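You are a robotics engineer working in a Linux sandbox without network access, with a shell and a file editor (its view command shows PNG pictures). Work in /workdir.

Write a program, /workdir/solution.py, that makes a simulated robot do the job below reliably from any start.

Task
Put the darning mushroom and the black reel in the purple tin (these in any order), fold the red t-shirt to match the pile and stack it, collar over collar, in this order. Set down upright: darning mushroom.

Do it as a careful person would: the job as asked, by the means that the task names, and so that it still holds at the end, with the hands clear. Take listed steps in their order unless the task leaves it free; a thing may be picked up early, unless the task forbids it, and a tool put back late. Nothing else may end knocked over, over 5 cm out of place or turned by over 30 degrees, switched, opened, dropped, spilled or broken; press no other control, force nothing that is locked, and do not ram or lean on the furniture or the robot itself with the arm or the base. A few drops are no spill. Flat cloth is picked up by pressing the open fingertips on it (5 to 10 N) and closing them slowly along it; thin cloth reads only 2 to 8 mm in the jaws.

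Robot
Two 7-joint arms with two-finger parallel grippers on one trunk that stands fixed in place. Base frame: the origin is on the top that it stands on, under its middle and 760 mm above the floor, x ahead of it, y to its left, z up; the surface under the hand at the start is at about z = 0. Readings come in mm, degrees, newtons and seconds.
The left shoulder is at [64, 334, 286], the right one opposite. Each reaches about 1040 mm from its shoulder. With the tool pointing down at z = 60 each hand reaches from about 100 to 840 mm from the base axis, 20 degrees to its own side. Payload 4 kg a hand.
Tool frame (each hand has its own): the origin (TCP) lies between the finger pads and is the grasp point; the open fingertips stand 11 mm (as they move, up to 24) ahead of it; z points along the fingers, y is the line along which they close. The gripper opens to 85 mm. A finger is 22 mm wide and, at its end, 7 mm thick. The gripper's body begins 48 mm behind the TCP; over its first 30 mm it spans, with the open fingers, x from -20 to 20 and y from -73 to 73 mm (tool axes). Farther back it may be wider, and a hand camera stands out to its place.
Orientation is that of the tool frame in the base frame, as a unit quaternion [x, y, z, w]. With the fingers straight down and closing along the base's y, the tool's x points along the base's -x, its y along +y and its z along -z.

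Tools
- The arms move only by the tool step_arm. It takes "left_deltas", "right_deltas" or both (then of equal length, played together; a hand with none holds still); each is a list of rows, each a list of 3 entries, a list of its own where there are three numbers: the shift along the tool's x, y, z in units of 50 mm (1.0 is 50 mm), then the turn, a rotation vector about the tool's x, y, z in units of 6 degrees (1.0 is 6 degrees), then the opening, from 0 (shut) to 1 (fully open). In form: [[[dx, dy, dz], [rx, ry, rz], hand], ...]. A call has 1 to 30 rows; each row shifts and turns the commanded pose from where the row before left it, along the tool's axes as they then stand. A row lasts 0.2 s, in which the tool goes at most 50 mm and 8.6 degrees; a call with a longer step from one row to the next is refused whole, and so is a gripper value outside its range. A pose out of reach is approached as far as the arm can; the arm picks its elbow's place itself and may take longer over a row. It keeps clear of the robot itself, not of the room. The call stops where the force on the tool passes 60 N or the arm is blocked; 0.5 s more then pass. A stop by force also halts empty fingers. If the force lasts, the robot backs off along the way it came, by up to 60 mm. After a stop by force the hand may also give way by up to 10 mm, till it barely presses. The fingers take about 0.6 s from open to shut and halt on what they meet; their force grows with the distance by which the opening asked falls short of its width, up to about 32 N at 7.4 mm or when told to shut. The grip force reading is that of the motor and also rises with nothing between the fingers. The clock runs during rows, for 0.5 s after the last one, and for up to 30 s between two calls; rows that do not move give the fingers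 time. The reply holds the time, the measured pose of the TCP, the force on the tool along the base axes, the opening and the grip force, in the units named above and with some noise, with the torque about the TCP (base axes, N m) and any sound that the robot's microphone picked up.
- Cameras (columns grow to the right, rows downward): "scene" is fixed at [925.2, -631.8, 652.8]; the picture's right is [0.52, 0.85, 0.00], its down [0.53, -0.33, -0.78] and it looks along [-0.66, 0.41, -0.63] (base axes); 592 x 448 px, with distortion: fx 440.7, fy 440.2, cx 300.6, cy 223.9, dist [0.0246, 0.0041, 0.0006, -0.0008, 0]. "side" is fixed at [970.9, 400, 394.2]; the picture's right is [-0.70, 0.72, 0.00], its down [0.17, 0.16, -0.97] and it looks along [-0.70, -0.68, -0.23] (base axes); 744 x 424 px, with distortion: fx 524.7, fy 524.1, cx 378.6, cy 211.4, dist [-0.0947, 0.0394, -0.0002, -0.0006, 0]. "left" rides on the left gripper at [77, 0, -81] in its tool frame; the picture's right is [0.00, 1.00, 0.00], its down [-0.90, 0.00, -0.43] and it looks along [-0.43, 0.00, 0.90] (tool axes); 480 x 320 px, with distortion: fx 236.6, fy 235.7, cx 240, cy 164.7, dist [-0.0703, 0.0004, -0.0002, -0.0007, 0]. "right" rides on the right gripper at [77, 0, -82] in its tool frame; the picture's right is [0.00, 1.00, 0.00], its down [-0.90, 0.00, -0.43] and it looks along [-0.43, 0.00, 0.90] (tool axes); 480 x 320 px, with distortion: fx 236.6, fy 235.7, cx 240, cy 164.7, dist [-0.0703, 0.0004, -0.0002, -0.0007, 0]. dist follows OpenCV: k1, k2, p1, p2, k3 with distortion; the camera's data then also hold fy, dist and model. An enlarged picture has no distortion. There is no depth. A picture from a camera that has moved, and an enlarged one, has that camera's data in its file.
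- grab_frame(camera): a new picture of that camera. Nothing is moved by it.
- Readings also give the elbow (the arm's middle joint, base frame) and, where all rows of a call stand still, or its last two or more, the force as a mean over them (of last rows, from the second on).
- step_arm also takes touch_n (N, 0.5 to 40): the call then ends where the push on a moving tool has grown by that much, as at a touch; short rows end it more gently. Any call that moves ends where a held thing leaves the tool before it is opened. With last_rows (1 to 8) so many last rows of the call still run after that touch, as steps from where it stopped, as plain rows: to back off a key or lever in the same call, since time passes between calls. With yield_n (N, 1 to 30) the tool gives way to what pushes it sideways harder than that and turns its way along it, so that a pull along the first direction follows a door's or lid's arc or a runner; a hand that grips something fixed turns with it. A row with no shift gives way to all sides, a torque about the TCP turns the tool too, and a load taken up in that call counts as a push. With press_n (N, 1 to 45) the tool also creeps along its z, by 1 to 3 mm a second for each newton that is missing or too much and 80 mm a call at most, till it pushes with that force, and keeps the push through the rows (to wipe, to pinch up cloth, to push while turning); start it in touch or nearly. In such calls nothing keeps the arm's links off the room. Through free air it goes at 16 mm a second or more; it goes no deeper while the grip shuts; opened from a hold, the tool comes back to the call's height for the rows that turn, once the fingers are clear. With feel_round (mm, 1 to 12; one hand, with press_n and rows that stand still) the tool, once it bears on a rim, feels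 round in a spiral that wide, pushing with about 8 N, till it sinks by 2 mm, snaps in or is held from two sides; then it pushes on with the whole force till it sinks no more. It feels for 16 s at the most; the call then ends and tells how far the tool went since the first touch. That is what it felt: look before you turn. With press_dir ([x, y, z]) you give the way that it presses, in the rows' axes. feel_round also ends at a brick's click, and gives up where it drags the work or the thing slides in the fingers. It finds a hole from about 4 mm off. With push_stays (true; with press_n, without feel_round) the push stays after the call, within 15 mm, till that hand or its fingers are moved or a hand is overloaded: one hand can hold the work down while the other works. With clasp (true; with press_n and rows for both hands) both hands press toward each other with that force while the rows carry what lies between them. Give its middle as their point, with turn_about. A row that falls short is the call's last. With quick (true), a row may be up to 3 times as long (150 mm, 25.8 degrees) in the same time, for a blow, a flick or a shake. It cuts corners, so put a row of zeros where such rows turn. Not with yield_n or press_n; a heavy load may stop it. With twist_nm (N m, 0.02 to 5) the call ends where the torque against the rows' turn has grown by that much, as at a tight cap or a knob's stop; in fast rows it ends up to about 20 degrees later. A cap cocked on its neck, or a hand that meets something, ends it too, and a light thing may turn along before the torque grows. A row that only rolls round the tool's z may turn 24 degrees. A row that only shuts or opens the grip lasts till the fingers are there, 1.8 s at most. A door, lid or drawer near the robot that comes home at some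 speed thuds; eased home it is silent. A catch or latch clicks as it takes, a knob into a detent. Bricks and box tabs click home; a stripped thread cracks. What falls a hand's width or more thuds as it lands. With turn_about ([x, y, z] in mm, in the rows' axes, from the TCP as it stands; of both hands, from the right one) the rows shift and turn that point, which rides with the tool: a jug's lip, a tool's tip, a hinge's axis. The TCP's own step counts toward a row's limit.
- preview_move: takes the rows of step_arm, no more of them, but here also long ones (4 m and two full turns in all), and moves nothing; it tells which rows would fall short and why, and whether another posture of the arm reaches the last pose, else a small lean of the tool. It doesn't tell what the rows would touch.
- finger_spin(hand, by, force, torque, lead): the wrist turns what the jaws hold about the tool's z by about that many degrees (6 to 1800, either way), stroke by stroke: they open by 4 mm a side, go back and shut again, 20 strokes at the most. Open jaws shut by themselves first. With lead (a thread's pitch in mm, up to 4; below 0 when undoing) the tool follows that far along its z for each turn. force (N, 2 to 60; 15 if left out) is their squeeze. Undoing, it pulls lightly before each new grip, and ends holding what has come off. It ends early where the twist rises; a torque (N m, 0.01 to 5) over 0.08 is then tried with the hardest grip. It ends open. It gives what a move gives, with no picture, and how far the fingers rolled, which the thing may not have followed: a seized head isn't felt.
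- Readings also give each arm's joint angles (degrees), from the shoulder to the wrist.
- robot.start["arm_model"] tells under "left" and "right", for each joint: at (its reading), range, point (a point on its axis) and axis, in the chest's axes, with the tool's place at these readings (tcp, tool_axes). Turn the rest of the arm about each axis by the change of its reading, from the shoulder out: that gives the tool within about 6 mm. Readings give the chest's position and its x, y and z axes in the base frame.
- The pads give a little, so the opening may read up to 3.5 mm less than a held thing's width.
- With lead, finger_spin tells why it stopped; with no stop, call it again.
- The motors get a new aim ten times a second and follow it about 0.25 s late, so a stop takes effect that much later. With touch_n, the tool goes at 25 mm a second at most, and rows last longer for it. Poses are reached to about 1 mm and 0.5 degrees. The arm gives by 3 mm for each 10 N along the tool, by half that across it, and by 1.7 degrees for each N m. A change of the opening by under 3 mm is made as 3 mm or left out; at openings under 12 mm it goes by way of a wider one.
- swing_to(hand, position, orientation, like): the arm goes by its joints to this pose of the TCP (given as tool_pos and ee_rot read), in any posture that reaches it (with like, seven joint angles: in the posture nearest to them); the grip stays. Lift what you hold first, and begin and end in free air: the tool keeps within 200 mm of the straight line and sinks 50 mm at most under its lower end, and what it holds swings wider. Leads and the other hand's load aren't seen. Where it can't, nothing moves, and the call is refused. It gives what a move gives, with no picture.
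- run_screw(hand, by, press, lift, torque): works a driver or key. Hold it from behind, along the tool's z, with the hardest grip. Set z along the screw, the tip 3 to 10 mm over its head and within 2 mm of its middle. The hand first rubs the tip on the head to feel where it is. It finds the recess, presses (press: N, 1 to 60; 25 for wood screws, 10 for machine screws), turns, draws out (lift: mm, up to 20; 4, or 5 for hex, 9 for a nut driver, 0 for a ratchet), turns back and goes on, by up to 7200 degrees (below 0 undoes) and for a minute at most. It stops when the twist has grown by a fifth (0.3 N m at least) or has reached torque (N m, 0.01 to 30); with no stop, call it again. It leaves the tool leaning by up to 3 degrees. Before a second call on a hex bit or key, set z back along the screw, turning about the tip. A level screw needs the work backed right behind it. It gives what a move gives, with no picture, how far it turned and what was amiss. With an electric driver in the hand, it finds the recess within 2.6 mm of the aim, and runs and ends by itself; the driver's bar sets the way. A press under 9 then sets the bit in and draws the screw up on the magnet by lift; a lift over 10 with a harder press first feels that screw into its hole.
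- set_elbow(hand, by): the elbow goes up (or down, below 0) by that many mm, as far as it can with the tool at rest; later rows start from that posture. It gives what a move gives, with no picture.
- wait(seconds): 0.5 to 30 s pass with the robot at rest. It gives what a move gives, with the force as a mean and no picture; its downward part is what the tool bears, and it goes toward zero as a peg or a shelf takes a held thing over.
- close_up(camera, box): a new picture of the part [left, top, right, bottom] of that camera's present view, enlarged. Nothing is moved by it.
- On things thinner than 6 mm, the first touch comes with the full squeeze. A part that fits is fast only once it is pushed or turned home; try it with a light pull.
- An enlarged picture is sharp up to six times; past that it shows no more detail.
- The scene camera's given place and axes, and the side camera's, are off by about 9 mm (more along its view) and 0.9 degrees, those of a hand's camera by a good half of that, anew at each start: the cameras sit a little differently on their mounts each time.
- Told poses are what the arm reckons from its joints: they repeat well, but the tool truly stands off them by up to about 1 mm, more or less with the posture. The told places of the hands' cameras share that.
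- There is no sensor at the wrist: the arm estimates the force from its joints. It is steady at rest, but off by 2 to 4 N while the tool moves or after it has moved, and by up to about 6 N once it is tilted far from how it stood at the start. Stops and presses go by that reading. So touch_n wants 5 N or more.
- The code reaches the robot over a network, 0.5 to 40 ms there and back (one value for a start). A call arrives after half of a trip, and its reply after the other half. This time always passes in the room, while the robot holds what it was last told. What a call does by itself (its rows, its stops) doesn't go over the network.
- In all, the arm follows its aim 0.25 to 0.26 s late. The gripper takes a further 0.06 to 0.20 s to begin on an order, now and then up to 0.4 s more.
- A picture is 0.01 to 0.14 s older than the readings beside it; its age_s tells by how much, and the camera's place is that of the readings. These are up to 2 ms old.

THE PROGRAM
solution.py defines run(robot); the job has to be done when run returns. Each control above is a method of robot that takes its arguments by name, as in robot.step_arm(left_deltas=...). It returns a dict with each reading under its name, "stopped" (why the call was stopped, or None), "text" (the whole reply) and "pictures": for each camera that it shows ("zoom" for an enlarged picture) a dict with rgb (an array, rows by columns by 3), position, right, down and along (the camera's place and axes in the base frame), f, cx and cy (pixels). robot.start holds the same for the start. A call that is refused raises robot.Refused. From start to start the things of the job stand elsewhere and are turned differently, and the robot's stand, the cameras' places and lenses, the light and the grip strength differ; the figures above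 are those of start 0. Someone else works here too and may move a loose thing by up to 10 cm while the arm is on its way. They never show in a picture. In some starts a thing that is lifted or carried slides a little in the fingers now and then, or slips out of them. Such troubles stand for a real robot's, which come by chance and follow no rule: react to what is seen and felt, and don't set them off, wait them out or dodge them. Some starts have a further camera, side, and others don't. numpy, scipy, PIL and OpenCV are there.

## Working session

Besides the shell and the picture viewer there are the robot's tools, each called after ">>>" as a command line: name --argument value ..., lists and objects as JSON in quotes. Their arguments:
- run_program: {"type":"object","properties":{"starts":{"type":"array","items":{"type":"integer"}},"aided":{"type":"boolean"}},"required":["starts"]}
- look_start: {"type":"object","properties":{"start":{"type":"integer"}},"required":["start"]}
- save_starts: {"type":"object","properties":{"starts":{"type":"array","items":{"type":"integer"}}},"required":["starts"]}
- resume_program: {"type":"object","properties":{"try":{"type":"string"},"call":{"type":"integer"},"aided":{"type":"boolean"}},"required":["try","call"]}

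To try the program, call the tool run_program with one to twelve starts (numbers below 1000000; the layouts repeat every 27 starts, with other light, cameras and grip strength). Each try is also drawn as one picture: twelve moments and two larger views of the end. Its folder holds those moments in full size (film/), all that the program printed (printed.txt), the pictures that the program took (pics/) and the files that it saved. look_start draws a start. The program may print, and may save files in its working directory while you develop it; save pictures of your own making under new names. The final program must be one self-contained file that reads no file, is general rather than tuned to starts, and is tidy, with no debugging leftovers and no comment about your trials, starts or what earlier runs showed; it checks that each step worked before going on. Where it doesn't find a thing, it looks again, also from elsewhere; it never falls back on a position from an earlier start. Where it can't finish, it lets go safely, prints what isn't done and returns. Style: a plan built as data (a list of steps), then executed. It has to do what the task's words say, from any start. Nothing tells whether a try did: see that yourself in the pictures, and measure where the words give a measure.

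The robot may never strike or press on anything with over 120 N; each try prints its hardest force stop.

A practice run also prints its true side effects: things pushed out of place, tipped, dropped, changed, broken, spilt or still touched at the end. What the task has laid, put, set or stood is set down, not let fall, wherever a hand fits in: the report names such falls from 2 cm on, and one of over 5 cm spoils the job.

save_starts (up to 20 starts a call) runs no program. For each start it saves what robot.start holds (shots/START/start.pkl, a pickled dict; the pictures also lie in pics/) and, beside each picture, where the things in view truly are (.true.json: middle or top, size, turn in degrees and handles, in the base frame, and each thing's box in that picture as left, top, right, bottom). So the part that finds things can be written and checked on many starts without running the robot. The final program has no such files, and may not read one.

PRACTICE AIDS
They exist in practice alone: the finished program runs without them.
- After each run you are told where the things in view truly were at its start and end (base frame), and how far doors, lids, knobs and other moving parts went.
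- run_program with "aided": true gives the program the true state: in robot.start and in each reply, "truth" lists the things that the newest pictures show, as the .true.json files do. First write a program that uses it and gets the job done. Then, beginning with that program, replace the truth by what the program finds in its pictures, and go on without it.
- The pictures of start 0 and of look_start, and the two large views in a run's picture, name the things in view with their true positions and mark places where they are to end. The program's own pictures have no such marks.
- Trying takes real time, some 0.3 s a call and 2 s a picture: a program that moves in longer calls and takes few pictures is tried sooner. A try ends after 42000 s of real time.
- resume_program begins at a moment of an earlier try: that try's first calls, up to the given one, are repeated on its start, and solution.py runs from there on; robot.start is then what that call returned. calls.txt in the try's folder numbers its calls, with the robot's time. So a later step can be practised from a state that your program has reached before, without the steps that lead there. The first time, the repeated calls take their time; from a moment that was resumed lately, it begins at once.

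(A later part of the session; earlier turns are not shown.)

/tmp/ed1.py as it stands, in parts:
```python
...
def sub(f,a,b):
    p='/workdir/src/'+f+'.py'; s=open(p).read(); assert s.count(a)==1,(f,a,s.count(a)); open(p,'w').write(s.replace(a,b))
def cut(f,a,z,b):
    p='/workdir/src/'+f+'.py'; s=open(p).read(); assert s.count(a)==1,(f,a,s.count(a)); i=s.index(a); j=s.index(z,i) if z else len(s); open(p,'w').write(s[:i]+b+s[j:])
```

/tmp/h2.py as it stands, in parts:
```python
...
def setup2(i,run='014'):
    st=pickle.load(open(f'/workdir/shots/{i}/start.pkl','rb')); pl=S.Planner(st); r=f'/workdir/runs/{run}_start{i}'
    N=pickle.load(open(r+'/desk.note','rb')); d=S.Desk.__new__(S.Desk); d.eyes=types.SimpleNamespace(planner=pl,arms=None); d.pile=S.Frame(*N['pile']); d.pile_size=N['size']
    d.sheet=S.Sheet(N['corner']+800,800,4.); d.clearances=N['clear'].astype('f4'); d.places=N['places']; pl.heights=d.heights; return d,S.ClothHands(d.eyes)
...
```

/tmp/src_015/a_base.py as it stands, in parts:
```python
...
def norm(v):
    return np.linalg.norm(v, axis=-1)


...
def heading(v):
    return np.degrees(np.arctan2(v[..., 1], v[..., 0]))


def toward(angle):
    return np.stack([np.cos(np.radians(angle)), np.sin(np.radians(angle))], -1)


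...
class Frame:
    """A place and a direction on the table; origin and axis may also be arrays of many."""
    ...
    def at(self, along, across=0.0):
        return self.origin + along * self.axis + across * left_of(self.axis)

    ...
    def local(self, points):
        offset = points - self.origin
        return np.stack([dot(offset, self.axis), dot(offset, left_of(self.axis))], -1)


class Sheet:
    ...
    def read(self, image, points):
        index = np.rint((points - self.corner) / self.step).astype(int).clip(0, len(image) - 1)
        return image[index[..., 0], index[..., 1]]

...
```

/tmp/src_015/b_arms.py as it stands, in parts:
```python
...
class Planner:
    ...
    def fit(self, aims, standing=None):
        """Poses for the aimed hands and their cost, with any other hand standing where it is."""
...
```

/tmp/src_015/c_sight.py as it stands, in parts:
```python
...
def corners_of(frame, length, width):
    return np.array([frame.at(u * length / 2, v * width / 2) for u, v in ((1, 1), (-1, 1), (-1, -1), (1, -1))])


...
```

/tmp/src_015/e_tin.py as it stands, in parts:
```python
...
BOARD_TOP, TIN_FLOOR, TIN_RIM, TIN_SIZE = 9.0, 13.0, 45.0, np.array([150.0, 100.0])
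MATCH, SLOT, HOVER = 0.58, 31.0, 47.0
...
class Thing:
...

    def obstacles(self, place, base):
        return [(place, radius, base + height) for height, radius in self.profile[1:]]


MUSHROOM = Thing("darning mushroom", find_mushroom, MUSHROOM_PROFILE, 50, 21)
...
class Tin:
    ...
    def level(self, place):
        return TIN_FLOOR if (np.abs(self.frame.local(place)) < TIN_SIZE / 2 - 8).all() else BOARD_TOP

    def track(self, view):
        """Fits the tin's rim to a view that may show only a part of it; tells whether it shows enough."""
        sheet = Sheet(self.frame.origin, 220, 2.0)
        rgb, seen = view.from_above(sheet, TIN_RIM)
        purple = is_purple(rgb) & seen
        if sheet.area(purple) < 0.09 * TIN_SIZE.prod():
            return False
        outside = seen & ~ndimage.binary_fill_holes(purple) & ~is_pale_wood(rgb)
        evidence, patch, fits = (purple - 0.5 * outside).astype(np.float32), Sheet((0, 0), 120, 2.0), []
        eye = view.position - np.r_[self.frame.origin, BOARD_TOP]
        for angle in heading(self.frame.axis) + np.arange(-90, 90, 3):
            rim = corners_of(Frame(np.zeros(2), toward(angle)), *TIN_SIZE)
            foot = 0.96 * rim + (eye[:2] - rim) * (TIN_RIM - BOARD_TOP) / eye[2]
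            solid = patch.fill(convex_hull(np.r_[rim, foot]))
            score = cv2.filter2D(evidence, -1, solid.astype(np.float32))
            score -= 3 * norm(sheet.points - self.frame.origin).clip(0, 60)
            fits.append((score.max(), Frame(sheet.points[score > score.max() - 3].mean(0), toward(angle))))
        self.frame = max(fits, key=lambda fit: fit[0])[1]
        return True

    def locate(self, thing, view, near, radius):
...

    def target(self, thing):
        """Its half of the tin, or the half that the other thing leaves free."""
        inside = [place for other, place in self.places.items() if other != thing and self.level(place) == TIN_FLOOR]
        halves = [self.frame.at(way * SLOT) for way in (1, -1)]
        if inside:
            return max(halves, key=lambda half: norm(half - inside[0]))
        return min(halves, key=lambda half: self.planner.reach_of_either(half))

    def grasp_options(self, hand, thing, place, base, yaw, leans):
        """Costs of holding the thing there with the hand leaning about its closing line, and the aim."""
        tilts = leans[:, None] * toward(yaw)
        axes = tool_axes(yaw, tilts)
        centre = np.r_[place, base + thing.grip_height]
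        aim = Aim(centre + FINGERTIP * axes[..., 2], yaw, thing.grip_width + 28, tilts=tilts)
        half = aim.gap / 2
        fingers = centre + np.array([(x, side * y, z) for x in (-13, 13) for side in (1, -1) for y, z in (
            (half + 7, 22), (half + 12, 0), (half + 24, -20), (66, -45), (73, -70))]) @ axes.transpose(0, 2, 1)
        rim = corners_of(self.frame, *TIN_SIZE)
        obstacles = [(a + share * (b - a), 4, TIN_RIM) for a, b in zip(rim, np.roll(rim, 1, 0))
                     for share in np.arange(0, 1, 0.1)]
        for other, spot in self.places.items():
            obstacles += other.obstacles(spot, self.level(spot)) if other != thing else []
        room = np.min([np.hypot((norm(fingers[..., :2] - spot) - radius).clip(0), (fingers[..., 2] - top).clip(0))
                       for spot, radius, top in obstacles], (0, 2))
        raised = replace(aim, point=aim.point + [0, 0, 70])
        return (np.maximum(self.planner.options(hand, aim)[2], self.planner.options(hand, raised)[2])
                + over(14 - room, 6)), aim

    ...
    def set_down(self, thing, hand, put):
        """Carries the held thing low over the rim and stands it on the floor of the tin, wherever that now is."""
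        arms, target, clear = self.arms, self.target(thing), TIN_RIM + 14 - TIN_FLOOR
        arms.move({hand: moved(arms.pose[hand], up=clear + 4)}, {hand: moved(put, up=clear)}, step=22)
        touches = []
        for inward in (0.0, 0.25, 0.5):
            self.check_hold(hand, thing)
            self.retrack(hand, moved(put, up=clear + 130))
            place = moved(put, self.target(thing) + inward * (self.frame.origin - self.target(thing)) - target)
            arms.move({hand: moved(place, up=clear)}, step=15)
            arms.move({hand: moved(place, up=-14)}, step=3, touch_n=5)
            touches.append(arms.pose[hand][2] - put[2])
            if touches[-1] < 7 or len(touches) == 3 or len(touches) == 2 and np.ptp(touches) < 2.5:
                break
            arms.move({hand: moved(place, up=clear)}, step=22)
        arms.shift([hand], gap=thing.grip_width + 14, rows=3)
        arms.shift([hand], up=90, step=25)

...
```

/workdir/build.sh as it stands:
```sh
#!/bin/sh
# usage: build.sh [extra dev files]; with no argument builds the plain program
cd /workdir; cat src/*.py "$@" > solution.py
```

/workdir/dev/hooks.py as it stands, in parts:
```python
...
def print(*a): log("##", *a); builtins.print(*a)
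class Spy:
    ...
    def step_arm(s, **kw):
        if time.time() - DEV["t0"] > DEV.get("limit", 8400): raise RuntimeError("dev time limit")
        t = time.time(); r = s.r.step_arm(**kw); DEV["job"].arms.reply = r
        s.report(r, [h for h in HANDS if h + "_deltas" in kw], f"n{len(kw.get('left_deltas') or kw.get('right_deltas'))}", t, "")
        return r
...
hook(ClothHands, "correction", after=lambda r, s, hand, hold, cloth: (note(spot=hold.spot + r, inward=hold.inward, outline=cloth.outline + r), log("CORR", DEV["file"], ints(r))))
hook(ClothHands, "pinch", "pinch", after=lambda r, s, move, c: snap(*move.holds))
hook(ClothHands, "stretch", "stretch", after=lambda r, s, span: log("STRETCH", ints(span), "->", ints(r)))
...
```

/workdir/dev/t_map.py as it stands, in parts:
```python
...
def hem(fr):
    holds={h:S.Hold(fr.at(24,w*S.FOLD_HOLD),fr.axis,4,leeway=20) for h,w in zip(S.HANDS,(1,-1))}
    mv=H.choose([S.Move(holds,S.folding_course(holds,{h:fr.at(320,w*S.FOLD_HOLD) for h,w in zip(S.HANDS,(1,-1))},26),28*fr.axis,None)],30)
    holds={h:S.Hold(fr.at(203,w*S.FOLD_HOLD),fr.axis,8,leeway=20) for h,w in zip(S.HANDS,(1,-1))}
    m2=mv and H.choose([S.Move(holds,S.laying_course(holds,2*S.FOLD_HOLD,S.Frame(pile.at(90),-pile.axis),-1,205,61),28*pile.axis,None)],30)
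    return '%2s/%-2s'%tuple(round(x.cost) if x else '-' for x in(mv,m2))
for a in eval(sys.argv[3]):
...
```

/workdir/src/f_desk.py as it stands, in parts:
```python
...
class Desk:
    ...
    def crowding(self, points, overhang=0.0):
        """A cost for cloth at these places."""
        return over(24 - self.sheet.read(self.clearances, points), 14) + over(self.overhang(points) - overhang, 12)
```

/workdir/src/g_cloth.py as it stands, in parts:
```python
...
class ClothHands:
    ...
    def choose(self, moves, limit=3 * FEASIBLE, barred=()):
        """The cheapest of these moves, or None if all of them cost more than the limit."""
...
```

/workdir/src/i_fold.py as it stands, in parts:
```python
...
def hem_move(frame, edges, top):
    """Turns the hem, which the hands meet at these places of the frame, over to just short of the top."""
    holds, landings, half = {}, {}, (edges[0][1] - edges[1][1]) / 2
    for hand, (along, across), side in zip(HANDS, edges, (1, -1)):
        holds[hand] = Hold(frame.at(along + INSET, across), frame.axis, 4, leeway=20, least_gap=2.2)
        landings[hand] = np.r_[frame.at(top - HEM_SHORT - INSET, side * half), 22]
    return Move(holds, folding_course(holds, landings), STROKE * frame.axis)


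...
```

```bash
cd /workdir; cat /tmp/h3.py; grep -n -B12 -A40 "held thing left" runs/015_start8/log.txt | cut -c1-210 | head -90; for r in 007_start10 010_start11 010_start13 010_start19 010_start25 010_start3 010_start9; do grep -i -H "slip\|left the tool\|leaves" runs/$r/log.txt | cut -c1-200 | head -3; done
```

```text
import sys; sys.path.insert(0,'/tmp'); from h2 import *
for i in map(int,sys.argv[1:]):
    d,H=setup2(i); t=time.time(); P=S.Placer(d,H); print('start',i,'cpu',round(time.time()-t),'least',round(P.least_cost,1))
    a0=S.heading(d.pile.axis); I=lambda v:np.rint(v).astype(int).tolist(); D=lambda p:I(d.pile.local(p)+[404,280]); A=lambda v:I(S.wrap(S.heading(v)-a0))
    c=lambda m:m and round(m.cost,1)
    for r in sorted(P.relays,key=lambda r:P.rankings[r][0][0])[:4]:
        k,fr=P.rankings[r][0]; res=r.result(fr)
        print('  ',' '.join(f'{n[0]}{s:+d}' for n,s in r.pair),'f%+d'%r.face,'rank %.1f'%k,'shirt',D(res.origin),A(res.axis),*(('quick %.1f'%P.folding_cost(res),'side %.1f'%P.side_cost(res),c(H.choose([S.hem_move(res,[(0,73),(0,-73)],440)],99)),c(H.choose([S.stack_move(res,[(433,73),(433,-73)],212,440,d)],99))) if r.finishes else ()))
5-CAL {'left': [5, -1, -4], 'right': [-4, 2, 8]}
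6-  . things t=7.6 swing [6s] l [382 -106 360 -153 -15 -12] F[1 1 -1] g40.3 j[39 35 -8 48 -15 99 106] like[42 35 0 48 0 101 111]
7-TIN p005_things_left.pkl [311, -193] -45 true [311.0, -191.0, 27.0] 135.0
8-FIND p006_things_zleft.pkl darning mushroom True [197, -123] 0.96 true [199.0, -119.0, 41.0] 0
9-FIND p007_things_zleft.pkl black reel True [221, -51] 0.82 true [221.0, -47.0, 29.0] 0
10-  . approach t=11.3 swing [10s] l [197 -123 180 167 0 0] F[2 -1 1] g40.3 j[70 28 -4 90 2 62 118] like[73 28 0 90 0 62 120]
11-  . approach t=12.4 n3 [5s] l [196 -123 81 167 0 0] F[2 0 0] g49.1 j[71 36 -4 97 3 47 118] 
12-FIND p008_approach_left.pkl darning mushroom True [199, -119] 0.86 true [199.0, -119.0, 41.0] 0
13-  . stow t=13.8 n4 [4s] l [198 -119 35 167 0 0] F[2 -1 0] g49.1 j[71 40 -3 100 2 40 118] 
14-  . stow t=14.9 n1 [3s] l [198 -119 36 167 0 0] F[1 0 1] g27.3 j[71 40 -3 100 2 40 118] 
15-  . stow t=15.9 n1 [3s] l [198 -119 36 167 0 0] F[1 0 1] g21.3 j[71 40 -3 100 2 40 118] 
16-  . stow t=17.4 n11 [4s] l [224 -137 85 167 0 0] F[1 0 0] g0.0 j[68 38 -4 92 3 50 120] 
17:  ! stopped in row 5 (left hand): the held thing left the tool; the commanded pose is now the measured one
18:  trouble in stow stopped in row 5 (left hand): the held thing left the tool; the commanded pose is now the measured one
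19:## stand the darning mushroom in the tin: stopped in row 5 (left hand): the held thing left the tool; the commanded pose is now the measured one
20-  . recover t=18.6 n1 [2s] l [224 -137 85 167 0 0] F[0 0 0] g42.4 j[68 38 -4 92 3 50 120] 
21-  . recover t=19.3 n1 [1s] l [223 -137 111 167 0 0] F[0 -1 -2] g42.4 j[68 35 -4 91 3 54 120] 
22-  . things t=20.5 n2 [2s] l [224 -137 181 167 0 0] F[1 0 0] g42.4 j[67 30 -6 85 3 65 120] 
23-  . things t=22.5 swing [4s] l [305 -89 363 -158 -12 -12] F[0 1 1] g42.4 j[40 23 -12 66 -12 90 106] like[48 22 0 67 0 90 110]
24-TIN p011_things_left.pkl [309, -193] -45 true [311.0, -191.0, 27.0] 135.0
25-FIND p012_things_zleft.pkl darning mushroom True [201, -119] 1.0 true [201.0, -116.0, 41.0] 0
26-FIND p013_things_zleft.pkl black reel True [220, -50] 0.81 true [221.0, -47.0, 29.0] 0
27-  . approach t=25.7 swing [5s] l [200 -119 179 167 0 0] F[1 -1 0] g42.4 j[70 27 -3 91 2 62 118] like[73 27 0 91 0 62 120]
28-  . approach t=26.8 n3 [3s] l [201 -119 82 167 0 0] F[0 0 1] g49.7 j[71 35 -3 98 2 47 118] 
29-FIND p014_approach_left.pkl darning mushroom True [201, -116] 0.85 true [201.0, -116.0, 41.0] 0
30-  . stow t=28.2 n4 [3s] l [202 -116 35 167 0 0] F[2 1 0] g49.7 j[70 40 -3 101 3 40 118] 
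31-  . stow t=29.1 n1 [3s] l [201 -116 35 167 0 0] F[1 1 -1] g27.6 j[70 40 -3 101 3 40 118] 
32-  . stow t=30.3 n1 [3s] l [201 -116 35 167 0 0] F[1 1 0] g21.3 j[70 40 -3 101 3 40 118] 
33-  . stow t=33.2 n11 [7s] l [331 -214 85 167 0 0] F[0 0 -2] g21.3 j[62 50 -4 65 3 64 127] 
34-TIN p015_stow_left.pkl [311, -193] -45 true [311.0, -191.0, 27.0] 135.0
35-  . stow t=34.2 n1 [4s] l [333 -214 85 167 0 0] F[0 -1 -3] g21.3 j[62 51 -4 65 3 64 127] 
36-  . stow t=38.2 n20 [13s] l [333 -215 39 167 0 0] F[0 1 0] g21.3 j[62 54 -3 67 2 59 128] 
37-  ! stopped in row 17 (left hand): the force on the tool changed by as much as was asked; the commanded pose now lies on the row's line, as far along as the tool got
38-  . stow t=39.5 n3 [4s] l [333 -215 39 167 0 0] F[0 0 0] g34.8 j[62 54 -3 67 2 59 128] 
39-  . stow t=41.0 n4 [4s] l [333 -214 129 167 0 0] F[0 0 1] g34.8 j[61 48 -4 62 3 70 128] 
40-FIND p016_stow_left.pkl darning mushroom True [333, -216] 0.8 true [333.0, -215.0, 45.0] 0
41-  . things t=42.1 n2 [3s] l [333 -214 180 167 0 0] F[2 0 -1] g34.8 j[61 46 -5 56 3 78 127] 
42-  . things t=43.9 swing [4s] l [342 -73 362 -170 -16 -8] F[0 0 0] g34.8 j[39 29 -8 56 -14 100 122] like[43 29 0 57 0 100 127]
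43-  . things t=45.1 n1 [3s] l [342 -73 362 -171 -16 -8] F[0 0 0] g39.5 j[39 29 -8 56 -14 100 122] 
44-TIN p017_things_left.pkl [311, -191] -42 true [311.0, -191.0, 27.0] 135.0
45-FIND p018_things_zleft.pkl black reel True [221, -50] 0.84 true [221.0, -47.0, 29.0] 0
46-FIND p019_things_zleft.pkl darning mushroom True [335, -216] 0.83 true [333.0, -215.0, 45.0] 0
47-  . approach t=49.1 swing [7s] l [221 -50 180 173 0 0] F[0 -2 -1] g39.5 j[65 20 -3 102 2 58 119] like[67 20 0 102 0 58 120]
48-  . approach t=50.2 n3 [5s] l [221 -50 65 173 0 0] F[2 0 -1] g53.6 j[65 32 -3 110 2 39 118] 
49-FIND p020_approach_left.pkl black reel True [221, -47] 0.85 true [221.0, -47.0, 29.0] 0
50-  . stow t=51.7 n4 [5s] l [221 -47 18 173 0 0] F[2 -1 1] g53.6 j[65 37 -3 113 4 31 117] 
51-  . stow t=52.6 n1 [3s] l [221 -47 18 173 0 0] F[1 0 -1] g31.7 j[64 37 -3 113 3 30 117] 
52-  . stow t=53.7 n1 [5s] l [221 -47 18 173 0 0] F[1 0 -1] g23.9 j[64 37 -3 113 3 30 117] 
53-  . stow t=56.2 n10 [12s] l [288 -170 68 173 0 0] F[1 -1 -2] g23.9 j[64 45 -2 81 2 54 120] 
54-TIN p021_stow_left.pkl [309, -191] -45 true [311.0, -191.0, 27.0] 135.0
55-  . stow t=57.3 n1 [4s] l [287 -169 68 173 0 0] F[2 -1 -2] g23.9 j[64 44 -2 82 2 54 120] 
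56-  . stow t=61.4 n20 [17s] l [287 -169 22 173 0 0] F[2 1 0] g23.9 j[64 48 -2 83 2 48 120] 
57-  ! stopped in row 18 (left hand): the force on the tool changed by as much as was asked; the commanded pose now lies on the row's line, as far along as the tool got
58-  . stow t=62.7 n3 [5s] l [287 -169 22 173 0 0] F[2 1 -1] g38.7 j[64 48 -2 83 2 48 120] 
59-  . stow t=64.2 n4 [3s] l [287 -169 112 173 0 0] F[1 -1 -1] g38.7 j[63 41 -4 79 3 60 119] 
runs/007_start10/log.txt:stretch [92s] t=35.4 stopped in row 2 (right hand): the held thing left the tool; the commanded pose is now the measured one | l [ 440 -242 65] e81 F[ 1 0 -1] g8.4/37 j[ 53 63
runs/007_start10/log.txt:   ! stopped in row 2 (right hand): the held thing left the tool; the commanded pose is now the measured one
runs/010_start11/log.txt:  ! stopped in row 1 (left hand): the held thing left the tool; the commanded pose is now the measured one
runs/010_start11/log.txt:  trouble in stow stopped in row 1 (left hand): the held thing left the tool; the commanded pose is now the measured one
runs/010_start11/log.txt:## put the black reel in the tin: stopped in row 1 (left hand): the held thing left the tool; the commanded pose is now the measured one
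runs/010_start13/log.txt:  ! stopped in row 1 (left hand): the held thing left the tool; the commanded pose is now the measured one
runs/010_start13/log.txt:  trouble in stow stopped in row 1 (left hand): the held thing left the tool; the commanded pose is now the measured one
runs/010_start13/log.txt:## put the black reel in the tin: stopped in row 1 (left hand): the held thing left the tool; the commanded pose is now the measured one
runs/010_start19/log.txt:  ! stopped in row 3 (left hand): the held thing left the tool; the commanded pose is now the measured one
runs/010_start19/log.txt:  trouble in stow stopped in row 3 (left hand): the held thing left the tool; the commanded pose is now the measured one
runs/010_start19/log.txt:## put the black reel in the tin: stopped in row 3 (left hand): the held thing left the tool; the commanded pose is now the measured one
runs/010_start25/log.txt:  ! stopped in row 2 (left hand): the held thing left the tool; the commanded pose is now the measured one
runs/010_start25/log.txt:  ! stopped in row 2 (left hand): the held thing left the tool; the commanded pose is now the measured one
runs/010_start25/log.txt:  ! stopped in row 1 (left hand): the held thing left the tool; the commanded pose is now the measured one
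runs/010_start3/log.txt:  ! stopped in row 1 (left hand): the held thing left the tool; the commanded pose is now the measured one
runs/010_start3/log.txt:  trouble in stow stopped in row 1 (left hand): the held thing left the tool; the commanded pose is now the measured one
runs/010_start3/log.txt:## put the black reel in the tin: stopped in row 1 (left hand): the held thing left the tool; the commanded pose is now the measured one
runs/010_start9/log.txt:  ! stopped in row 1 (left hand): the held thing left the tool; the commanded pose is now the measured one
runs/010_start9/log.txt:  trouble in stow stopped in row 1 (left hand): the held thing left the tool; the commanded pose is now the measured one
runs/010_start9/log.txt:## put the black reel in the tin: stopped in row 1 (left hand): the held thing left the tool; the commanded pose is now the measured one
```

```bash
cd /workdir; cat > /tmp/h6.py <<'E'
import sys; sys.path.insert(0,'/tmp'); from h2 import *
d,H=setup2(int(sys.argv[1]),'015'); d.pile_size=d.pile_size+8
ys=np.arange(-220,41,30); print('centre     ',*['%5d'%y for y in ys])
for a in range(-36,61,12):
    for x in map(int,sys.argv[2].split(',')):
        row=[]
        for y in ys:
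            ax=S.toward(S.heading(d.pile.axis)+a); fr=S.Frame(d.pile.at(x-404,y-280)-220*ax,ax)
            if max(d.crowding(fr.at(u,v),0) for u in (-5,220,440) for v in (-90,90))>1.5: row.append('    .'); continue
            ms=[]
            for L in (4,3):
                m=S.hem_move(fr,[(0,73),(0,-73)],440); m.holds={h:S.replace(o,layers=L) for h,o in m.holds.items()}; ms.append(H.choose([m],30))
            row.append('%2s/%-2s'%tuple('--' if k is None else round(k.cost) for k in ms))
        if any('/' in r for r in row): print('a%4d x%4d'%(a,x),*row)
E
(python3 /tmp/h6.py 1 315,340 > /tmp/o1 &  python3 /tmp/h6.py 11 315,340 > /tmp/o2; wait); cat /tmp/o1 /tmp/o2; grep -h -A7 "STEP fold_hem" runs/01[145]*/log.txt | grep -E "CHOSE|NOT READY" | cut -c1-150 | head -30
```

```text
centre       -220  -190  -160  -130  -100   -70   -40   -10    20
a -36 x 315     .  8/8   9/8  16/11 26/15 --/--     .     .     .
a -24 x 315 11/11 11/9  13/9  16/12 24/15 --/-- --/--     .     .
a -12 x 315 21/16 20/13 --/25 --/-- --/28 --/-- --/-- --/--     .
a   0 x 315     . --/-- --/27 --/27 --/-- --/-- --/-- --/-- --/--
a  12 x 315 --/24 27/18 --/21 --/23 --/27 27/22 --/25 --/24 --/--
a  24 x 315 --/-- --/-- 18/13 13/9  12/8  10/9  10/9  13/15     .
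a  36 x 315     . --/-- --/-- 12/9   8/5   5/4   6/4      .     .
a  48 x 315 --/-- --/19 16/12  9/6   7/5   5/6      .     .     .
a  48 x 340 --/21 18/12 11/9   7/5   6/5   6/4      .     .     .
a  60 x 315 --/-- --/20 17/13 10/8   4/4      .     .     .     .
a  60 x 340 --/-- --/15 12/9   8/6   4/4      .     .     .     .
centre       -220  -190  -160  -130  -100   -70   -40   -10    20
a -36 x 315 --/16 --/29     . 18/19 15/16 13/14     .     .     .
a -24 x 315  8/8   9/8  11/10     .     . 16/16 13/14     .     .
a -12 x 315 13/12  9/8   7/6   9/8  13/11     .     . 20/19 21/18
a   0 x 315 --/-- --/-- 22/17 16/9  14/8  18/10 18/12 26/20 --/--
a  12 x 315 --/-- --/-- --/--     . --/-- --/29 --/25 --/21 20/15
a  24 x 315 --/-- --/-- --/-- --/--     .     . --/-- --/--     .
a  36 x 315 --/-- --/-- --/-- --/-- --/-- --/--     .     .     .
a  48 x 315 --/-- --/-- --/-- --/-- --/-- --/--     .     .     .
a  48 x 340 --/-- --/-- --/-- --/-- --/-- --/--     .     .     .
a  60 x 315     . --/-- --/-- --/-- --/--     .     .     .     .
a  60 x 340     . --/-- --/-- --/-- --/--     .     .     .     .
CHOSE cost 1.1 span 0 left [336, -379] in 21 -> [655, -260, 32] right [377, -501] in 21 -> [703, -378, 26] stroke 21 cpu 0.1
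CHOSE cost 1.1 span 0 left [341, -378] in 21 -> [649, -263, 32] right [383, -499] in 21 -> [696, -382, 27] stroke 21 cpu 0.1
CHOSE cost 7.1 span 0 left [151, -261] in -17 -> [465, -245, 29] right [156, -389] in 3 -> [474, -373, 27] stroke 3 cpu 0.1
CHOSE cost 2.6 span 0 left [388, -437] in 23 -> [735, -288, 34] right [461, -545] in 23 -> [763, -416, 29] stroke 23 cpu 0.1
CHOSE cost 3.0 span 0 left [402, -431] in 23 -> [718, -296, 34] right [474, -540] in 23 -> [746, -423, 29] stroke 23 cpu 0.1
CHOSE cost 2.2 span 0 left [419, -431] in 26 -> [725, -279, 33] right [484, -542] in 26 -> [775, -398, 30] stroke 26 cpu 0.1
CHOSE cost 1.5 span 0 left [378, -413] in 32 -> [687, -217, 28] right [465, -535] in 32 -> [767, -344, 25] stroke 32 cpu 0.1
CHOSE None cpu 0.0
CHOSE None cpu 0.1
CHOSE cost 6.5 span 0 left [197, -9] in -54 -> [503, -216, 26] right [117, -136] in -34 -> [419, -341, 26] stroke -34 cpu 0.2
CHOSE cost 6.3 span 0 left [196, -4] in -54 -> [498, -207, 26] right [118, -132] in -34 -> [415, -332, 26] stroke -34 cpu 0.2
CHOSE cost 1.8 span 0 left [391, -388] in 32 -> [688, -200, 28] right [449, -528] in 32 -> [768, -327, 25] stroke 32 cpu 0.1
CHOSE cost 4.7 span 0 left [137, -150] in 59 -> [399, 60, 22] right [240, -259] in 39 -> [492, -57, 26] stroke 39 cpu 0.2
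CHOSE cost 15.5 span 0 left [125, -145] in 39 -> [464, -30, 23] right [171, -288] in 39 -> [513, -172, 25] stroke 19 cpu 0.1
CHOSE cost 6.8 span 0 left [362, -421] in 27 -> [687, -252, 29] right [430, -555] in 7 -> [756, -385, 24] stroke 27 cpu 0.1
```

```bash
cd /workdir; cat /tmp/ed1.py; cat > /tmp/c2.py <<'E'
exec(open('/tmp/ed1.py').read())
sub('i_fold','frame.axis, 4, leeway=20, least_gap=2.2)','frame.axis, 3, leeway=20, least_gap=2.2)')
sub('e_tin','''        self.frame = max(fits, key=lambda fit: fit[0])[1]
        return True
''','''        before, stowed = self.frame, list(filter(self.is_stowed, self.places))
        self.frame = max(fits, key=lambda fit: fit[0])[1]
        if norm(self.frame.origin - before.origin) > 15:
            self.places.update({thing: self.frame.at(*before.local(self.places[thing])) for thing in stowed})
        return True
''')
cut('e_tin','    def target(self, thing):','    def grasp_options','''    def target(self, thing):
        """The half of the tin that is farther from the other thing, be that inside or still outside."""
        others = [place for other, place in self.places.items() if other != thing] or [self.frame.at(SLOT)]
        return max((self.frame.at(way * SLOT) for way in (1, -1)), key=lambda half: norm(half - others[0]))

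    def obstacles(self, thing):
        """The place, radius and top of each part of the rim and of the other thing."""
        rim = corners_of(self.frame, *TIN_SIZE)
        obstacles = [(a + share * (b - a), 4, TIN_RIM) for a, b in zip(rim, np.roll(rim, 1, 0))
                     for share in np.arange(0, 1, 0.1)]
        return obstacles + [(spot, radius, self.level(spot) + height) for other, spot in self.places.items()
                            for height, radius in other.profile[1:] if other != thing]

''')
sub('e_tin','''        rim = corners_of(self.frame, *TIN_SIZE)
        obstacles = [(a + share * (b - a), 4, TIN_RIM) for a, b in zip(rim, np.roll(rim, 1, 0))
                     for share in np.arange(0, 1, 0.1)]
        for other, spot in self.places.items():
            obstacles += other.obstacles(spot, self.level(spot)) if other != thing else []
''','')
sub('e_tin','for spot, radius, top in obstacles], (0, 2))','for spot, radius, top in self.obstacles(thing)], (0, 2))')
sub('e_tin','''
    def obstacles(self, place, base):
        return [(place, radius, base + height) for height, radius in self.profile[1:]]
''','')
sub('e_tin','''        """Carries the held thing low over the rim and stands it on the floor of the tin, wherever that now is."""
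        arms, target, clear = self.arms, self.target(thing), TIN_RIM + 14 - TIN_FLOOR
''','''        """Carries the held thing low over what is in its way and stands it in the tin, wherever that now is."""
        arms, target = self.arms, self.target(thing)
        way = np.linspace(self.places[thing], target, 30)
        tops = [top for spot, radius, top in self.obstacles(thing) if norm(way - spot).min() < radius + 36]
        clear = max(tops + [TIN_RIM]) + 13 - TIN_FLOOR
''')
E
python3 /tmp/c2.py; sed -n '/def target/,/def plan/p' src/e_tin.py; cat dev/mock.py | head -80; cat dev/e6.py
```

```text
import sys; sys.path.insert(0,'/workdir/dev')
def sub(f,a,b):
    p='/workdir/src/'+f+'.py'; s=open(p).read(); assert s.count(a)==1,(f,a,s.count(a)); open(p,'w').write(s.replace(a,b))
def cut(f,a,z,b):
    p='/workdir/src/'+f+'.py'; s=open(p).read(); assert s.count(a)==1,(f,a,s.count(a)); i=s.index(a); j=s.index(z,i) if z else len(s); open(p,'w').write(s[:i]+b+s[j:])
    def target(self, thing):
        """The half of the tin that is farther from the other thing, be that inside or still outside."""
        others = [place for other, place in self.places.items() if other != thing] or [self.frame.at(SLOT)]
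        return max((self.frame.at(way * SLOT) for way in (1, -1)), key=lambda half: norm(half - others[0]))

    def obstacles(self, thing):
        """The place, radius and top of each part of the rim and of the other thing."""
        rim = corners_of(self.frame, *TIN_SIZE)
        obstacles = [(a + share * (b - a), 4, TIN_RIM) for a, b in zip(rim, np.roll(rim, 1, 0))
                     for share in np.arange(0, 1, 0.1)]
        return obstacles + [(spot, radius, self.level(spot) + height) for other, spot in self.places.items()
                            for height, radius in other.profile[1:] if other != thing]

    def grasp_options(self, hand, thing, place, base, yaw, leans):
        """Costs of holding the thing there with the hand leaning about its closing line, and the aim."""
        tilts = leans[:, None] * toward(yaw)
        axes = tool_axes(yaw, tilts)
        centre = np.r_[place, base + thing.grip_height]
        aim = Aim(centre + FINGERTIP * axes[..., 2], yaw, thing.grip_width + 28, tilts=tilts)
        half = aim.gap / 2
        fingers = centre + np.array([(x, side * y, z) for x in (-13, 13) for side in (1, -1) for y, z in (
            (half + 7, 22), (half + 12, 0), (half + 24, -20), (66, -45), (73, -70))]) @ axes.transpose(0, 2, 1)
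        room = np.min([np.hypot((norm(fingers[..., :2] - spot) - radius).clip(0), (fingers[..., 2] - top).clip(0))
                       for spot, radius, top in self.obstacles(thing)], (0, 2))
        raised = replace(aim, point=aim.point + [0, 0, 70])
        return (np.maximum(self.planner.options(hand, aim)[2], self.planner.options(hand, raised)[2])
                + over(14 - room, 6)), aim

    def plan(self, thing, hands):
"""Local stand-in: IK arms, a crude cloth without self-collision, and flat-shaded pictures."""
import sys,os,json,glob,time,pickle,numpy as np,cv2
sys.path.insert(0,'/workdir/dev')
from common import load,proj
from kin import Arm
from scipy.spatial.transform import Rotation as Rot
from scipy.spatial import Delaunay
HALF=np.array([(0,158),(266,160),(256,200),(335,248),(392,165),(440,54),(426,28),(423,0)],float); POLY=np.r_[HALF,HALF[-2::-1]*[1,-1]]
def R2(a): a=np.radians(a); return np.array([[np.cos(a),-np.sin(a)],[np.sin(a),np.cos(a)]])
class Cloth:
    def __init__(s,centre,rng,state):
        P=[]
        for a,b in zip(POLY,np.roll(POLY,-1,0)):
            n=max(1,round(np.linalg.norm(b-a)/22)); P+=[a+(b-a)*k/n for k in range(n)]
        c=POLY.astype('f4')
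        P+=[(u,v+(i%2)*11) for i,u in enumerate(np.arange(0,440,19.)) for v in np.arange(-250,250,22.) if cv2.pointPolygonTest(c,(u,v+(i%2)*11),True)>12]
        s.uv=P=np.array(P); T=Delaunay(P).simplices; s.T=T=T[[cv2.pointPolygonTest(c,tuple(P[t].mean(0)),True)>0.5 for t in T]]
        E=np.unique(np.sort(np.r_[T[:,:2],T[:,1:],T[:,::2]],1),axis=0); s.groups=[]; E=list(map(tuple,E))
        while E:
            used=set(); g=[]; rest=[]
            for e in E:
                if e[0] in used or e[1] in used: rest.append(e)
                else: g.append(e); used|=set(e)
            g=np.array(g); s.groups.append((g[:,0],g[:,1],np.linalg.norm(P[g[:,0]]-P[g[:,1]],axis=1))); E=rest
        s.idx=[np.linalg.norm(P-k,axis=1).argmin() for k in((0,158),(0,-158),(335,-248),(335,248),(423,0))]
        X=P-[200,0]
        if state=='heap':
            for k in range(4):
                X=X-X.mean(0); n=R2(rng.uniform(0,360))[0]; d=X@n-rng.uniform(15,50); X=X-2*np.maximum(d,0)[:,None]*n
            X=X-X.mean(0)
        else: X=(X*[1,state[1]])@R2(state[0]).T
        s.X=np.c_[X+centre,np.zeros(len(X))]; s.pins={}
    def step(s,tips,ground):
        if not s.pins: return
        X=s.X; w=np.ones(len(X))
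        for h,(i,o) in s.pins.items(): X[i]=tips[h]+o; w[i]=0
        for it in range(3):
            old=X.copy(); g=ground(X); X[:,2]=np.where(w>0,np.maximum(X[:,2]-5,np.minimum(g,X[:,2]+3)),X[:,2])
            for k in range(4):
                for h,(i,o) in s.pins.items():
                    d=X-X[i[0]]; L=np.linalg.norm(d,axis=1)+1e-9; m=np.linalg.norm(s.uv-s.uv[i[0]],axis=1)*1.03+8
                    X-=d*(np.maximum(L-m,0)/L*w)[:,None]
                ww=w*np.where(X[:,2]<=g+.5,.25,1)
                for a,b,L0 in s.groups:
                    d=X[b]-X[a]; L=np.linalg.norm(d,axis=1)+1e-9; e=L-L0; e=np.where((e<0)&(ww[a]+ww[b]<.6),e*.05,np.where(e<0,e*.8,e))
                    c=d*(e/L/(ww[a]+ww[b]+1e-9))[:,None]; X[a]+=c*ww[a,None]; X[b]-=c*ww[b,None]
                X[:,2]=np.where(w>0,np.maximum(X[:,2],np.minimum(g,old[:,2]+3)),X[:,2])
            st=(X[:,2]<=g+.5)&(w>0); m=np.linalg.norm(X[st,:2]-old[st,:2],axis=1)+1e-9
            X[st,:2]=old[st,:2]+(X[st,:2]-old[st,:2])*(np.maximum(m-.8,0)/m)[:,None]
class Mock:
    class Refused(Exception): pass
    def __init__(s,i,state='heap',seed=0):
        s.start=load(i); s.st={k:v for k,v in s.start.items() if k not in('pictures',)}; s.st['pictures']={}
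        s.arm={h:Arm(s.start,h) for h in('left','right')}; s.q={h:s.arm[h].q0.copy() for h in s.arm}; s.t=0; s.calls=0
        s.cmd={h:(np.array(s.st[h+'_tool_pos'],float),Rot.from_quat(s.st[h+'_ee_rot'])) for h in s.arm}; s.gap={h:85. for h in s.arm}
        T={}
        for j in ([i,1] if i in(1,2,5,6,7,10,16,21,22,23) else [i] if i==11 else [i,0,4,8,9,13,14,3]):
          for f in glob.glob(f'/workdir/shots/{j}/pics/*.true.json'):
            for t in json.load(open(f))['things']:
                if 'centre' in t: T.setdefault(t['name'],t)
        s.T=T; s.lay='A' if i in(1,2,5,6,7,10,16,21,22,23) else 'C' if i==11 else 'B'
        s.D={'A':(np.eye(2),np.zeros(2)),'C':(np.eye(2),np.array([0,-200.])),'B':(R2(45),np.array([353,-495.]))}[s.lay]
        s.obj={n:np.array(T[n]['centre'][:2]+[9.]) for n in('darning mushroom','black reel')}; s.held={}
        s.cloth=Cloth(np.array(T['red t-shirt']['centre'][:2]),np.random.default_rng(seed+i),state)
        s.mount={}
        for h in s.arm:
            p=s.start['pictures'][h]; R=s.cmd[h][1].as_matrix()
            s.mount[h]=(np.array(p['position'])-s.cmd[h][0])@R,np.array([p[k] for k in('right','down','along')])@R
        s.gains={c:sys.modules['sol'].white_gains(p['rgb']) for c,p in s.start['pictures'].items()}
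        s.worst=dict(short=0,near=1e9)
    def toD(s,P): return (P[...,:2]-s.D[1])@s.D[0]
    def ground(s,X):
        p=s.T['folded yellow t-shirt']; l=(X[:,:2]-p['centre'][:2])@R2(p['yaw'])
        return np.where((np.abs(l)<[95,115]).all(1),51.,np.where(s.toD(X)[:,0]>556,-700.,0))
    def step_arm(s,left_deltas=None,right_deltas=None,touch_n=None):
        rows={h:r for h,r in(('left',left_deltas),('right',right_deltas)) if r}; n=len(next(iter(rows.values()))); assert n<=30 and all(len(r)==n for r in rows.values())
        txt=''; stopped=None; s.calls+=1
        tipof=lambda h:s.cmd[h][0]+s.cmd[h][1].apply([0,0,24])
        for k in range(n):
            t0={h:tipof(h) for h in s.arm}

def experiment(robot):
    job = Job(robot)
    job.eyes.calibrate(); job.find_tin(); job.survey_desk()
    sh = job.shirt; P = sh.spreader.placer
    r = min((r for r in P.relays if r.finishes), key=lambda r: P.rankings[r][0][0]); fr = r.result(P.rankings[r][0][1])
    m = robot.r; c = [v for v in vars(m).values() if hasattr(v, "uv")][0]
    def put(uv): c.X = np.c_[fr.at(uv[:, :1], uv[:, 1:]), np.zeros(len(uv))]
    uv = c.uv.copy(); uv[:, 1] = np.where(np.abs(uv[:, 1]) > 94, np.sign(uv[:, 1]) * 188 - uv[:, 1], uv[:, 1]); put(uv)
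    sh.frame = fr; sh.expected = corners_of(Frame(fr.at(220), fr.axis), 440, 190)
    for f in (lambda: sh.fold_side(1), lambda: sh.fold_side(-1), sh.fold_hem, 0, sh.stack):
        if f == 0:
            uv[:, 0] = np.where(uv[:, 0] < 211, 422 - uv[:, 0], uv[:, 0]); put(uv); sh.frame = fr; continue
        try: f()
        except Trouble as e: print(e); job.let_go()
_run = experiment
```

```bash
cd /workdir; sed -i 's/hook(ClothHands, "pinch", "pinch", after=lambda r, s, move, c: snap(\*move.holds))/hook(ClothHands, "pinch", "pinch", before=lambda s, holds, poses, c: log("PINCH", {h: (o.layers, o.least_gap) for h, o in holds.items()}), after=lambda r, s, holds, poses, c: snap(*holds))/; s/DEV.get("limit", 8400)/DEV.get("limit", 14000)/' dev/hooks.py; sed -n 80,200p dev/mock.py | tail -32
```

```text
        def poly(P,col):
            uv,z=proj({**p,'dist':None},P)
            if z.min()>20 and (np.abs(uv-[W/2,H/2]).max(1)<[W*.8]).any():
                if (np.abs(uv-[W/2,H/2]).max()<W): uv=proj(p,P)[0]
                cv2.fillConvexPoly(im,cv2.convexHull((uv*16).astype('i4')),col,shift=4)
        def box(c,size,yaw,z0,z1,col): poly(np.array([np.r_[c[:2]+R2(yaw)@(np.array(size[:2])*[a,b]/2),z] for a in(1,-1) for b in(1,-1) for z in(z0,z1)]),col)
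        def cyl(c,r0,r1,z0,z1,col): poly(np.array([np.r_[c[:2]+R2(a)[0]*r,z] for a in range(0,360,20) for r,z in((r0,z0),(r1,z1))]),col)
        B=lambda x,y:s.D[0]@[x,y]+s.D[1]; a0=45*(s.lay=='B')
        box(B(431,-560),(260,240),a0,0,25,(40,70,130)); box(B(-190,-120),(220,500),a0,0,40,(60,110,100))
        for n,col in(('small work board',(70,70,70)),('white pile board',(150,150,150)),('folded yellow t-shirt',(145,125,52)),('purple tin',(50,26,76))):
            t=s.T[n]; box(np.array(t['centre']),t['size'],t['yaw'],*t['foot_top_z'],col)
        t=s.T['folded yellow t-shirt']; c=np.array(t['centre'][:2])+R2(t['yaw'])@[0,70]; box(c,(90,8),t['yaw'],51,51,(120,104,44))
        for b in((60,330),(60,-330),(0,0)): cyl(np.array(b),46,46,0,135,(120,120,120))
        o=s.obj['darning mushroom']; cyl(o,27,10,o[2]+3,o[2]+15,(125,99,70)); cyl(o,9,9,o[2],o[2]+64,(125,99,70)); o=s.obj['black reel']; cyl(o,12,12,o[2],o[2]+40,(28,28,28)); [cyl(o,r,r,o[2]+40,o[2]+40,(c,c,c)) for r,c in((12.7,150),(10.4,40),(5.5,150),(3,25))]
        X=s.cloth.X+[0,0,4]; uv,z=proj(p,X); ok=(z>30)&(np.abs(proj({**p,'dist':None},X)[0]-[W/2,H/2]).max(1)<W*.9)&(X[:,2]>-5)
        for t in s.cloth.T[ok[s.cloth.T].all(1)]:
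            a=np.cross(X[t[1]]-X[t[0]],X[t[2]]-X[t[0]])[2]>0
            cv2.fillConvexPoly(im,(uv[t]*16).astype('i4'),(140,62,54) if a else (115,50,44),shift=4)
        return {**p,'rgb':(im/s.gains[p['cam']]).astype('u1')}
    def truth(s):
        C=s.cloth.X[s.cloth.idx].round().tolist()
        return [dict(name='red t-shirt',own_corners=C[:4],neck=C[4],lies_open=0,top_z=0)]+[dict(name=n,centre=list(o.round()),tilt=0) for n,o in s.obj.items()]
    def grab_frame(s,camera): return dict(pictures={camera:s.render(s.cam(camera))},truth=s.truth())
    def close_up(s,camera,box):
        p=s.cam(camera); H,W=p['rgb'].shape[:2]; assert 0<=box[0]<box[2]<=W and 0<=box[1]<box[3]<=H; k=W/(box[2]-box[0])
        p.update(f=p['f']*k,cx=(p['cx']-box[0])*k,cy=(p['cy']-box[1])*k); p.pop('dist'); p.pop('fy')
        return dict(pictures={'zoom':s.render(p)},truth=s.truth())
if __name__=='__main__':
    i=int(sys.argv[1]); d=f'/workdir/mock/m_start{i}'; os.system(f'rm -rf {d}'); os.makedirs(d); os.chdir(d)
    import types; mod=types.ModuleType('sol'); sys.modules['sol']=mod; mod.MOCK=True
    exec(compile(open('/workdir/solution.py').read(),'/workdir/solution.py','exec'),mod.__dict__)
    m=Mock(i,eval(sys.argv[2]) if len(sys.argv)>2 else 'heap'); mod.MOCK_COLLAR=m.D[0]@[-1,0]; t=time.time(); mod.run(m); print('sim',round(m.t),'calls',m.calls,'wall',round(time.time()-t),m.worst)
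```

```bash
cd /workdir; ls shots | tr '\n' ' '; ./build.sh dev/hooks.py dev/e6.py; (timeout 500 python3 dev/mock.py 1 > /tmp/m1 2>&1 & timeout 500 python3 dev/mock.py 0 > /tmp/m0 2>&1; wait); tail -5 /tmp/m1 /tmp/m0; grep -v "^  \." mock/m_start1/log.txt | cut -c1-200 | tail -40
```

```text
0 1 10 11 12 13 14 15 16 17 18 19 2 20 21 22 23 24 25 26 3 4 5 6 7 8 9 CAL {'left': [0, 0, 0], 'right': [0, 0, 0]}
NECK p008_pile_zright.pkl -0.0 true face 
NECK p008_pile_zright.pkl 0.032 true face 
DESK [406, 282] 1 [243, 202] true None None places 684
PLACER cpu 55.1 least 13.1
STEP fold_side 1
LOOK p011_look_right.pkl t=12.0 wall=60 spread 0.50 truth [[148, -17, 0], [127, -74, 0], [473, -104, 0], [432, -217, 0], [535, -190, 0]] 0 0
STEP fold_side -1
LOOK p012_look_right.pkl t=14.2 wall=60 spread 0.50 truth [[148, -17, 0], [127, -74, 0], [473, -104, 0], [432, -217, 0], [535, -190, 0]] 0 0
STEP fold_hem
LOOK p013_look_right.pkl t=16.4 wall=61 spread 0.50 truth [[148, -17, 0], [127, -74, 0], [473, -104, 0], [432, -217, 0], [535, -190, 0]] 0 0
FOLDED 430 [[1, -90], [435, 90]] pile [[-301, -551], [151, -243]] area 749 ridges 0.12
   -> [137, -46] -20 [[1, -90], [435, 90]] fill 0.96
CHOSE cost 7.9 span 0 left [185, 10] in -20 -> [530, -116, 29] right [139, -119] in -20 -> [484, -245, 23] stroke -20 cpu 0.4
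  PREVIEW 16 every row is in reach
PINCH {'left': (3, 2.2)}
CORR p014_pinch_left.pkl [-2, 2]
PINCH {'right': (3, 2.2)}
CORR p015_pinch_right.pkl [-3, 1]
LOOK p016_look_right.pkl t=49.4 wall=63 spread 0.25 truth [[497, -93, 0], [435, -227, 0], [473, -104, 0], [432, -217, 0], [535, -190, 0]] 0 0
FOLDED 243 [[196, -89], [433, 88]] pile [[-106, -551], [133, -320]] area 381 ridges 0.11
## the folded shirt is not of the pile's size
STEP stack
NECK p018_pile_zright.pkl 0.0 true face 
NECK p018_pile_zright.pkl 0.035 true face 
LOOK p019_look_right.pkl t=56.7 wall=64 spread 0.25 truth [[544, -162, 0], [524, -218, 0], [473, -104, 0], [432, -217, 0], [535, -190, 0]] 0 0
FOLDED 244 [[215, -89], [436, 89]] pile [[-99, -548], [153, -319]] area 372 ridges 0.12
## the folded shirt is not of the pile's size
END t 56.7 wall 64tail: option used in invalid context -- 5
```

```bash
cd /workdir; sed -i 's/    sh = job.shirt; P/    job.shirt.desk.pile_size = np.array([223., 186.]); sh = job.shirt; P/' dev/e6.py; ./build.sh dev/hooks.py dev/e6.py; (timeout 500 python3 dev/mock.py 11 > /tmp/m1 2>&1 & timeout 500 python3 dev/mock.py 0 > /tmp/m0 2>&1; wait); for f in /tmp/m1 /tmp/m0; do tail -n 5 $f; done; grep -v "^  \." mock/m_start0/log.txt | cut -c1-200 | tail -n 32; grep -v "^  \." mock/m_start11/log.txt | cut -c1-200 | tail -n 22
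```

```text
the hem lies out of reach
the folded shirt is not of the pile's size
sim 25 calls 14 wall 10 {'short': 0, 'near': np.float64(221.93669695399825)}
the folded shirt is not of the pile's size
sim 52 calls 28 wall 52 {'short': 0, 'near': np.float64(139.28858533036606)}
CAL {'left': [0, 0, 0], 'right': [0, 0, 0]}
NECK p008_pile_zleft.pkl 0.0 true face 
NECK p008_pile_zleft.pkl 0.038 true face 
DESK [442, -13] 46 [243, 201] true None None places 1299
PLACER cpu 44.6 least 14.0
STEP fold_side 1
LOOK p011_look_right.pkl t=12.0 wall=49 spread 0.50 truth [[406, -513, 0], [444, -559, 0], [643, -275, 0], [720, -367, 0], [749, -264, 0]] 0 0
STEP fold_side -1
LOOK p012_look_right.pkl t=14.2 wall=49 spread 0.50 truth [[406, -513, 0], [444, -559, 0], [643, -275, 0], [720, -367, 0], [749, -264, 0]] 0 0
STEP fold_hem
LOOK p013_look_right.pkl t=16.4 wall=49 spread 0.50 truth [[406, -513, 0], [444, -559, 0], [643, -275, 0], [720, -367, 0], [749, -264, 0]] 0 0
FOLDED 430 [[2, -90], [435, 90]] pile [[-393, -480], [50, -265]] area 749 ridges 0.12
   -> [425, -536] 40 [[2, -90], [435, 90]] fill 0.96
CHOSE cost 2.2 span 0 left [401, -467] in 40 -> [683, -231, 30] right [489, -572] in 40 -> [770, -336, 25] stroke 40 cpu 0.2
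  PREVIEW 12 every row is in reach
PINCH {'left': (3, 2.2), 'right': (3, 2.2)}
CORR p014_pinch_left.pkl [-2, 0]
CORR p015_pinch_right.pkl [0, -3]
LOOK p016_look_right.pkl t=40.4 wall=51 spread 0.25 truth [[668, -240, 0], [737, -336, 0], [643, -275, 0], [720, -367, 0], [749, -264, 0]] 0 0
FOLDED 223 [[202, -88], [434, 89]] pile [[-191, -480], [48, -290]] area 378 ridges 0.1
   -> [424, -535] 40 [[202, -89], [434, 88]] fill 0.92
STEP stack
NECK p019_pile_zright.pkl 0.0 true face 
NECK p019_pile_zright.pkl 0.037 true face 
LOOK p020_look_right.pkl t=51.4 wall=52 spread 0.25 truth [[729, -242, 0], [768, -288, 0], [643, -275, 0], [720, -367, 0], [749, -264, 0]] 0 0
FOLDED 243 [[215, -88], [436, 90]] pile [[-183, -480], [48, -289]] area 372 ridges 0.12
## the folded shirt is not of the pile's size
END t 52.1 wall 52
CAL {'left': [0, 0, 0], 'right': [0, 0, 0]}
NECK p011_pile_zleft.pkl 0.0 true face 
NECK p011_pile_zleft.pkl 0.037 true face 
DESK [409, 73] 3 [244, 201] true None None places 435
PLACER cpu 3.7 least 242.2
STEP fold_side 1
LOOK p014_look_right.pkl t=14.2 wall=8 spread 0.50 truth [[195, -549, 0], [154, -592, 0], [457, -760, 0], [374, -846, 0], [479, -864, 0]] 0 0
STEP fold_side -1
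LOOK p015_look_right.pkl t=16.4 wall=9 spread 0.50 truth [[195, -549, 0], [154, -592, 0], [457, -760, 0], [374, -846, 0], [479, -864, 0]] 0 0
STEP fold_hem
LOOK p016_look_right.pkl t=18.6 wall=9 spread 0.50 truth [[195, -549, 0], [154, -592, 0], [457, -760, 0], [374, -846, 0], [479, -864, 0]] 0 0
FOLDED 430 [[2, -90], [435, 89]] pile [[-328, -995], [76, -576]] area 747 ridges 0.12
   -> [174, -571] -44 [[1, -90], [435, 90]] fill 0.96
CHOSE None cpu 0.0
## the hem lies out of reach
STEP stack
NECK p019_pile_zleft.pkl -0.0 true face 
NECK p019_pile_zleft.pkl 0.036 true face 
LOOK p020_look_right.pkl t=25.2 wall=10 spread 0.25 truth [[499, -842, 0], [457, -885, 0], [457, -760, 0], [374, -846, 0], [479, -864, 0]] 0 0
FOLDED 245 [[214, -90], [434, 87]] pile [[-180, -993], [79, -733]] area 370 ridges 0.12
## the folded shirt is not of the pile's size
END t 25.2 wall 10
```

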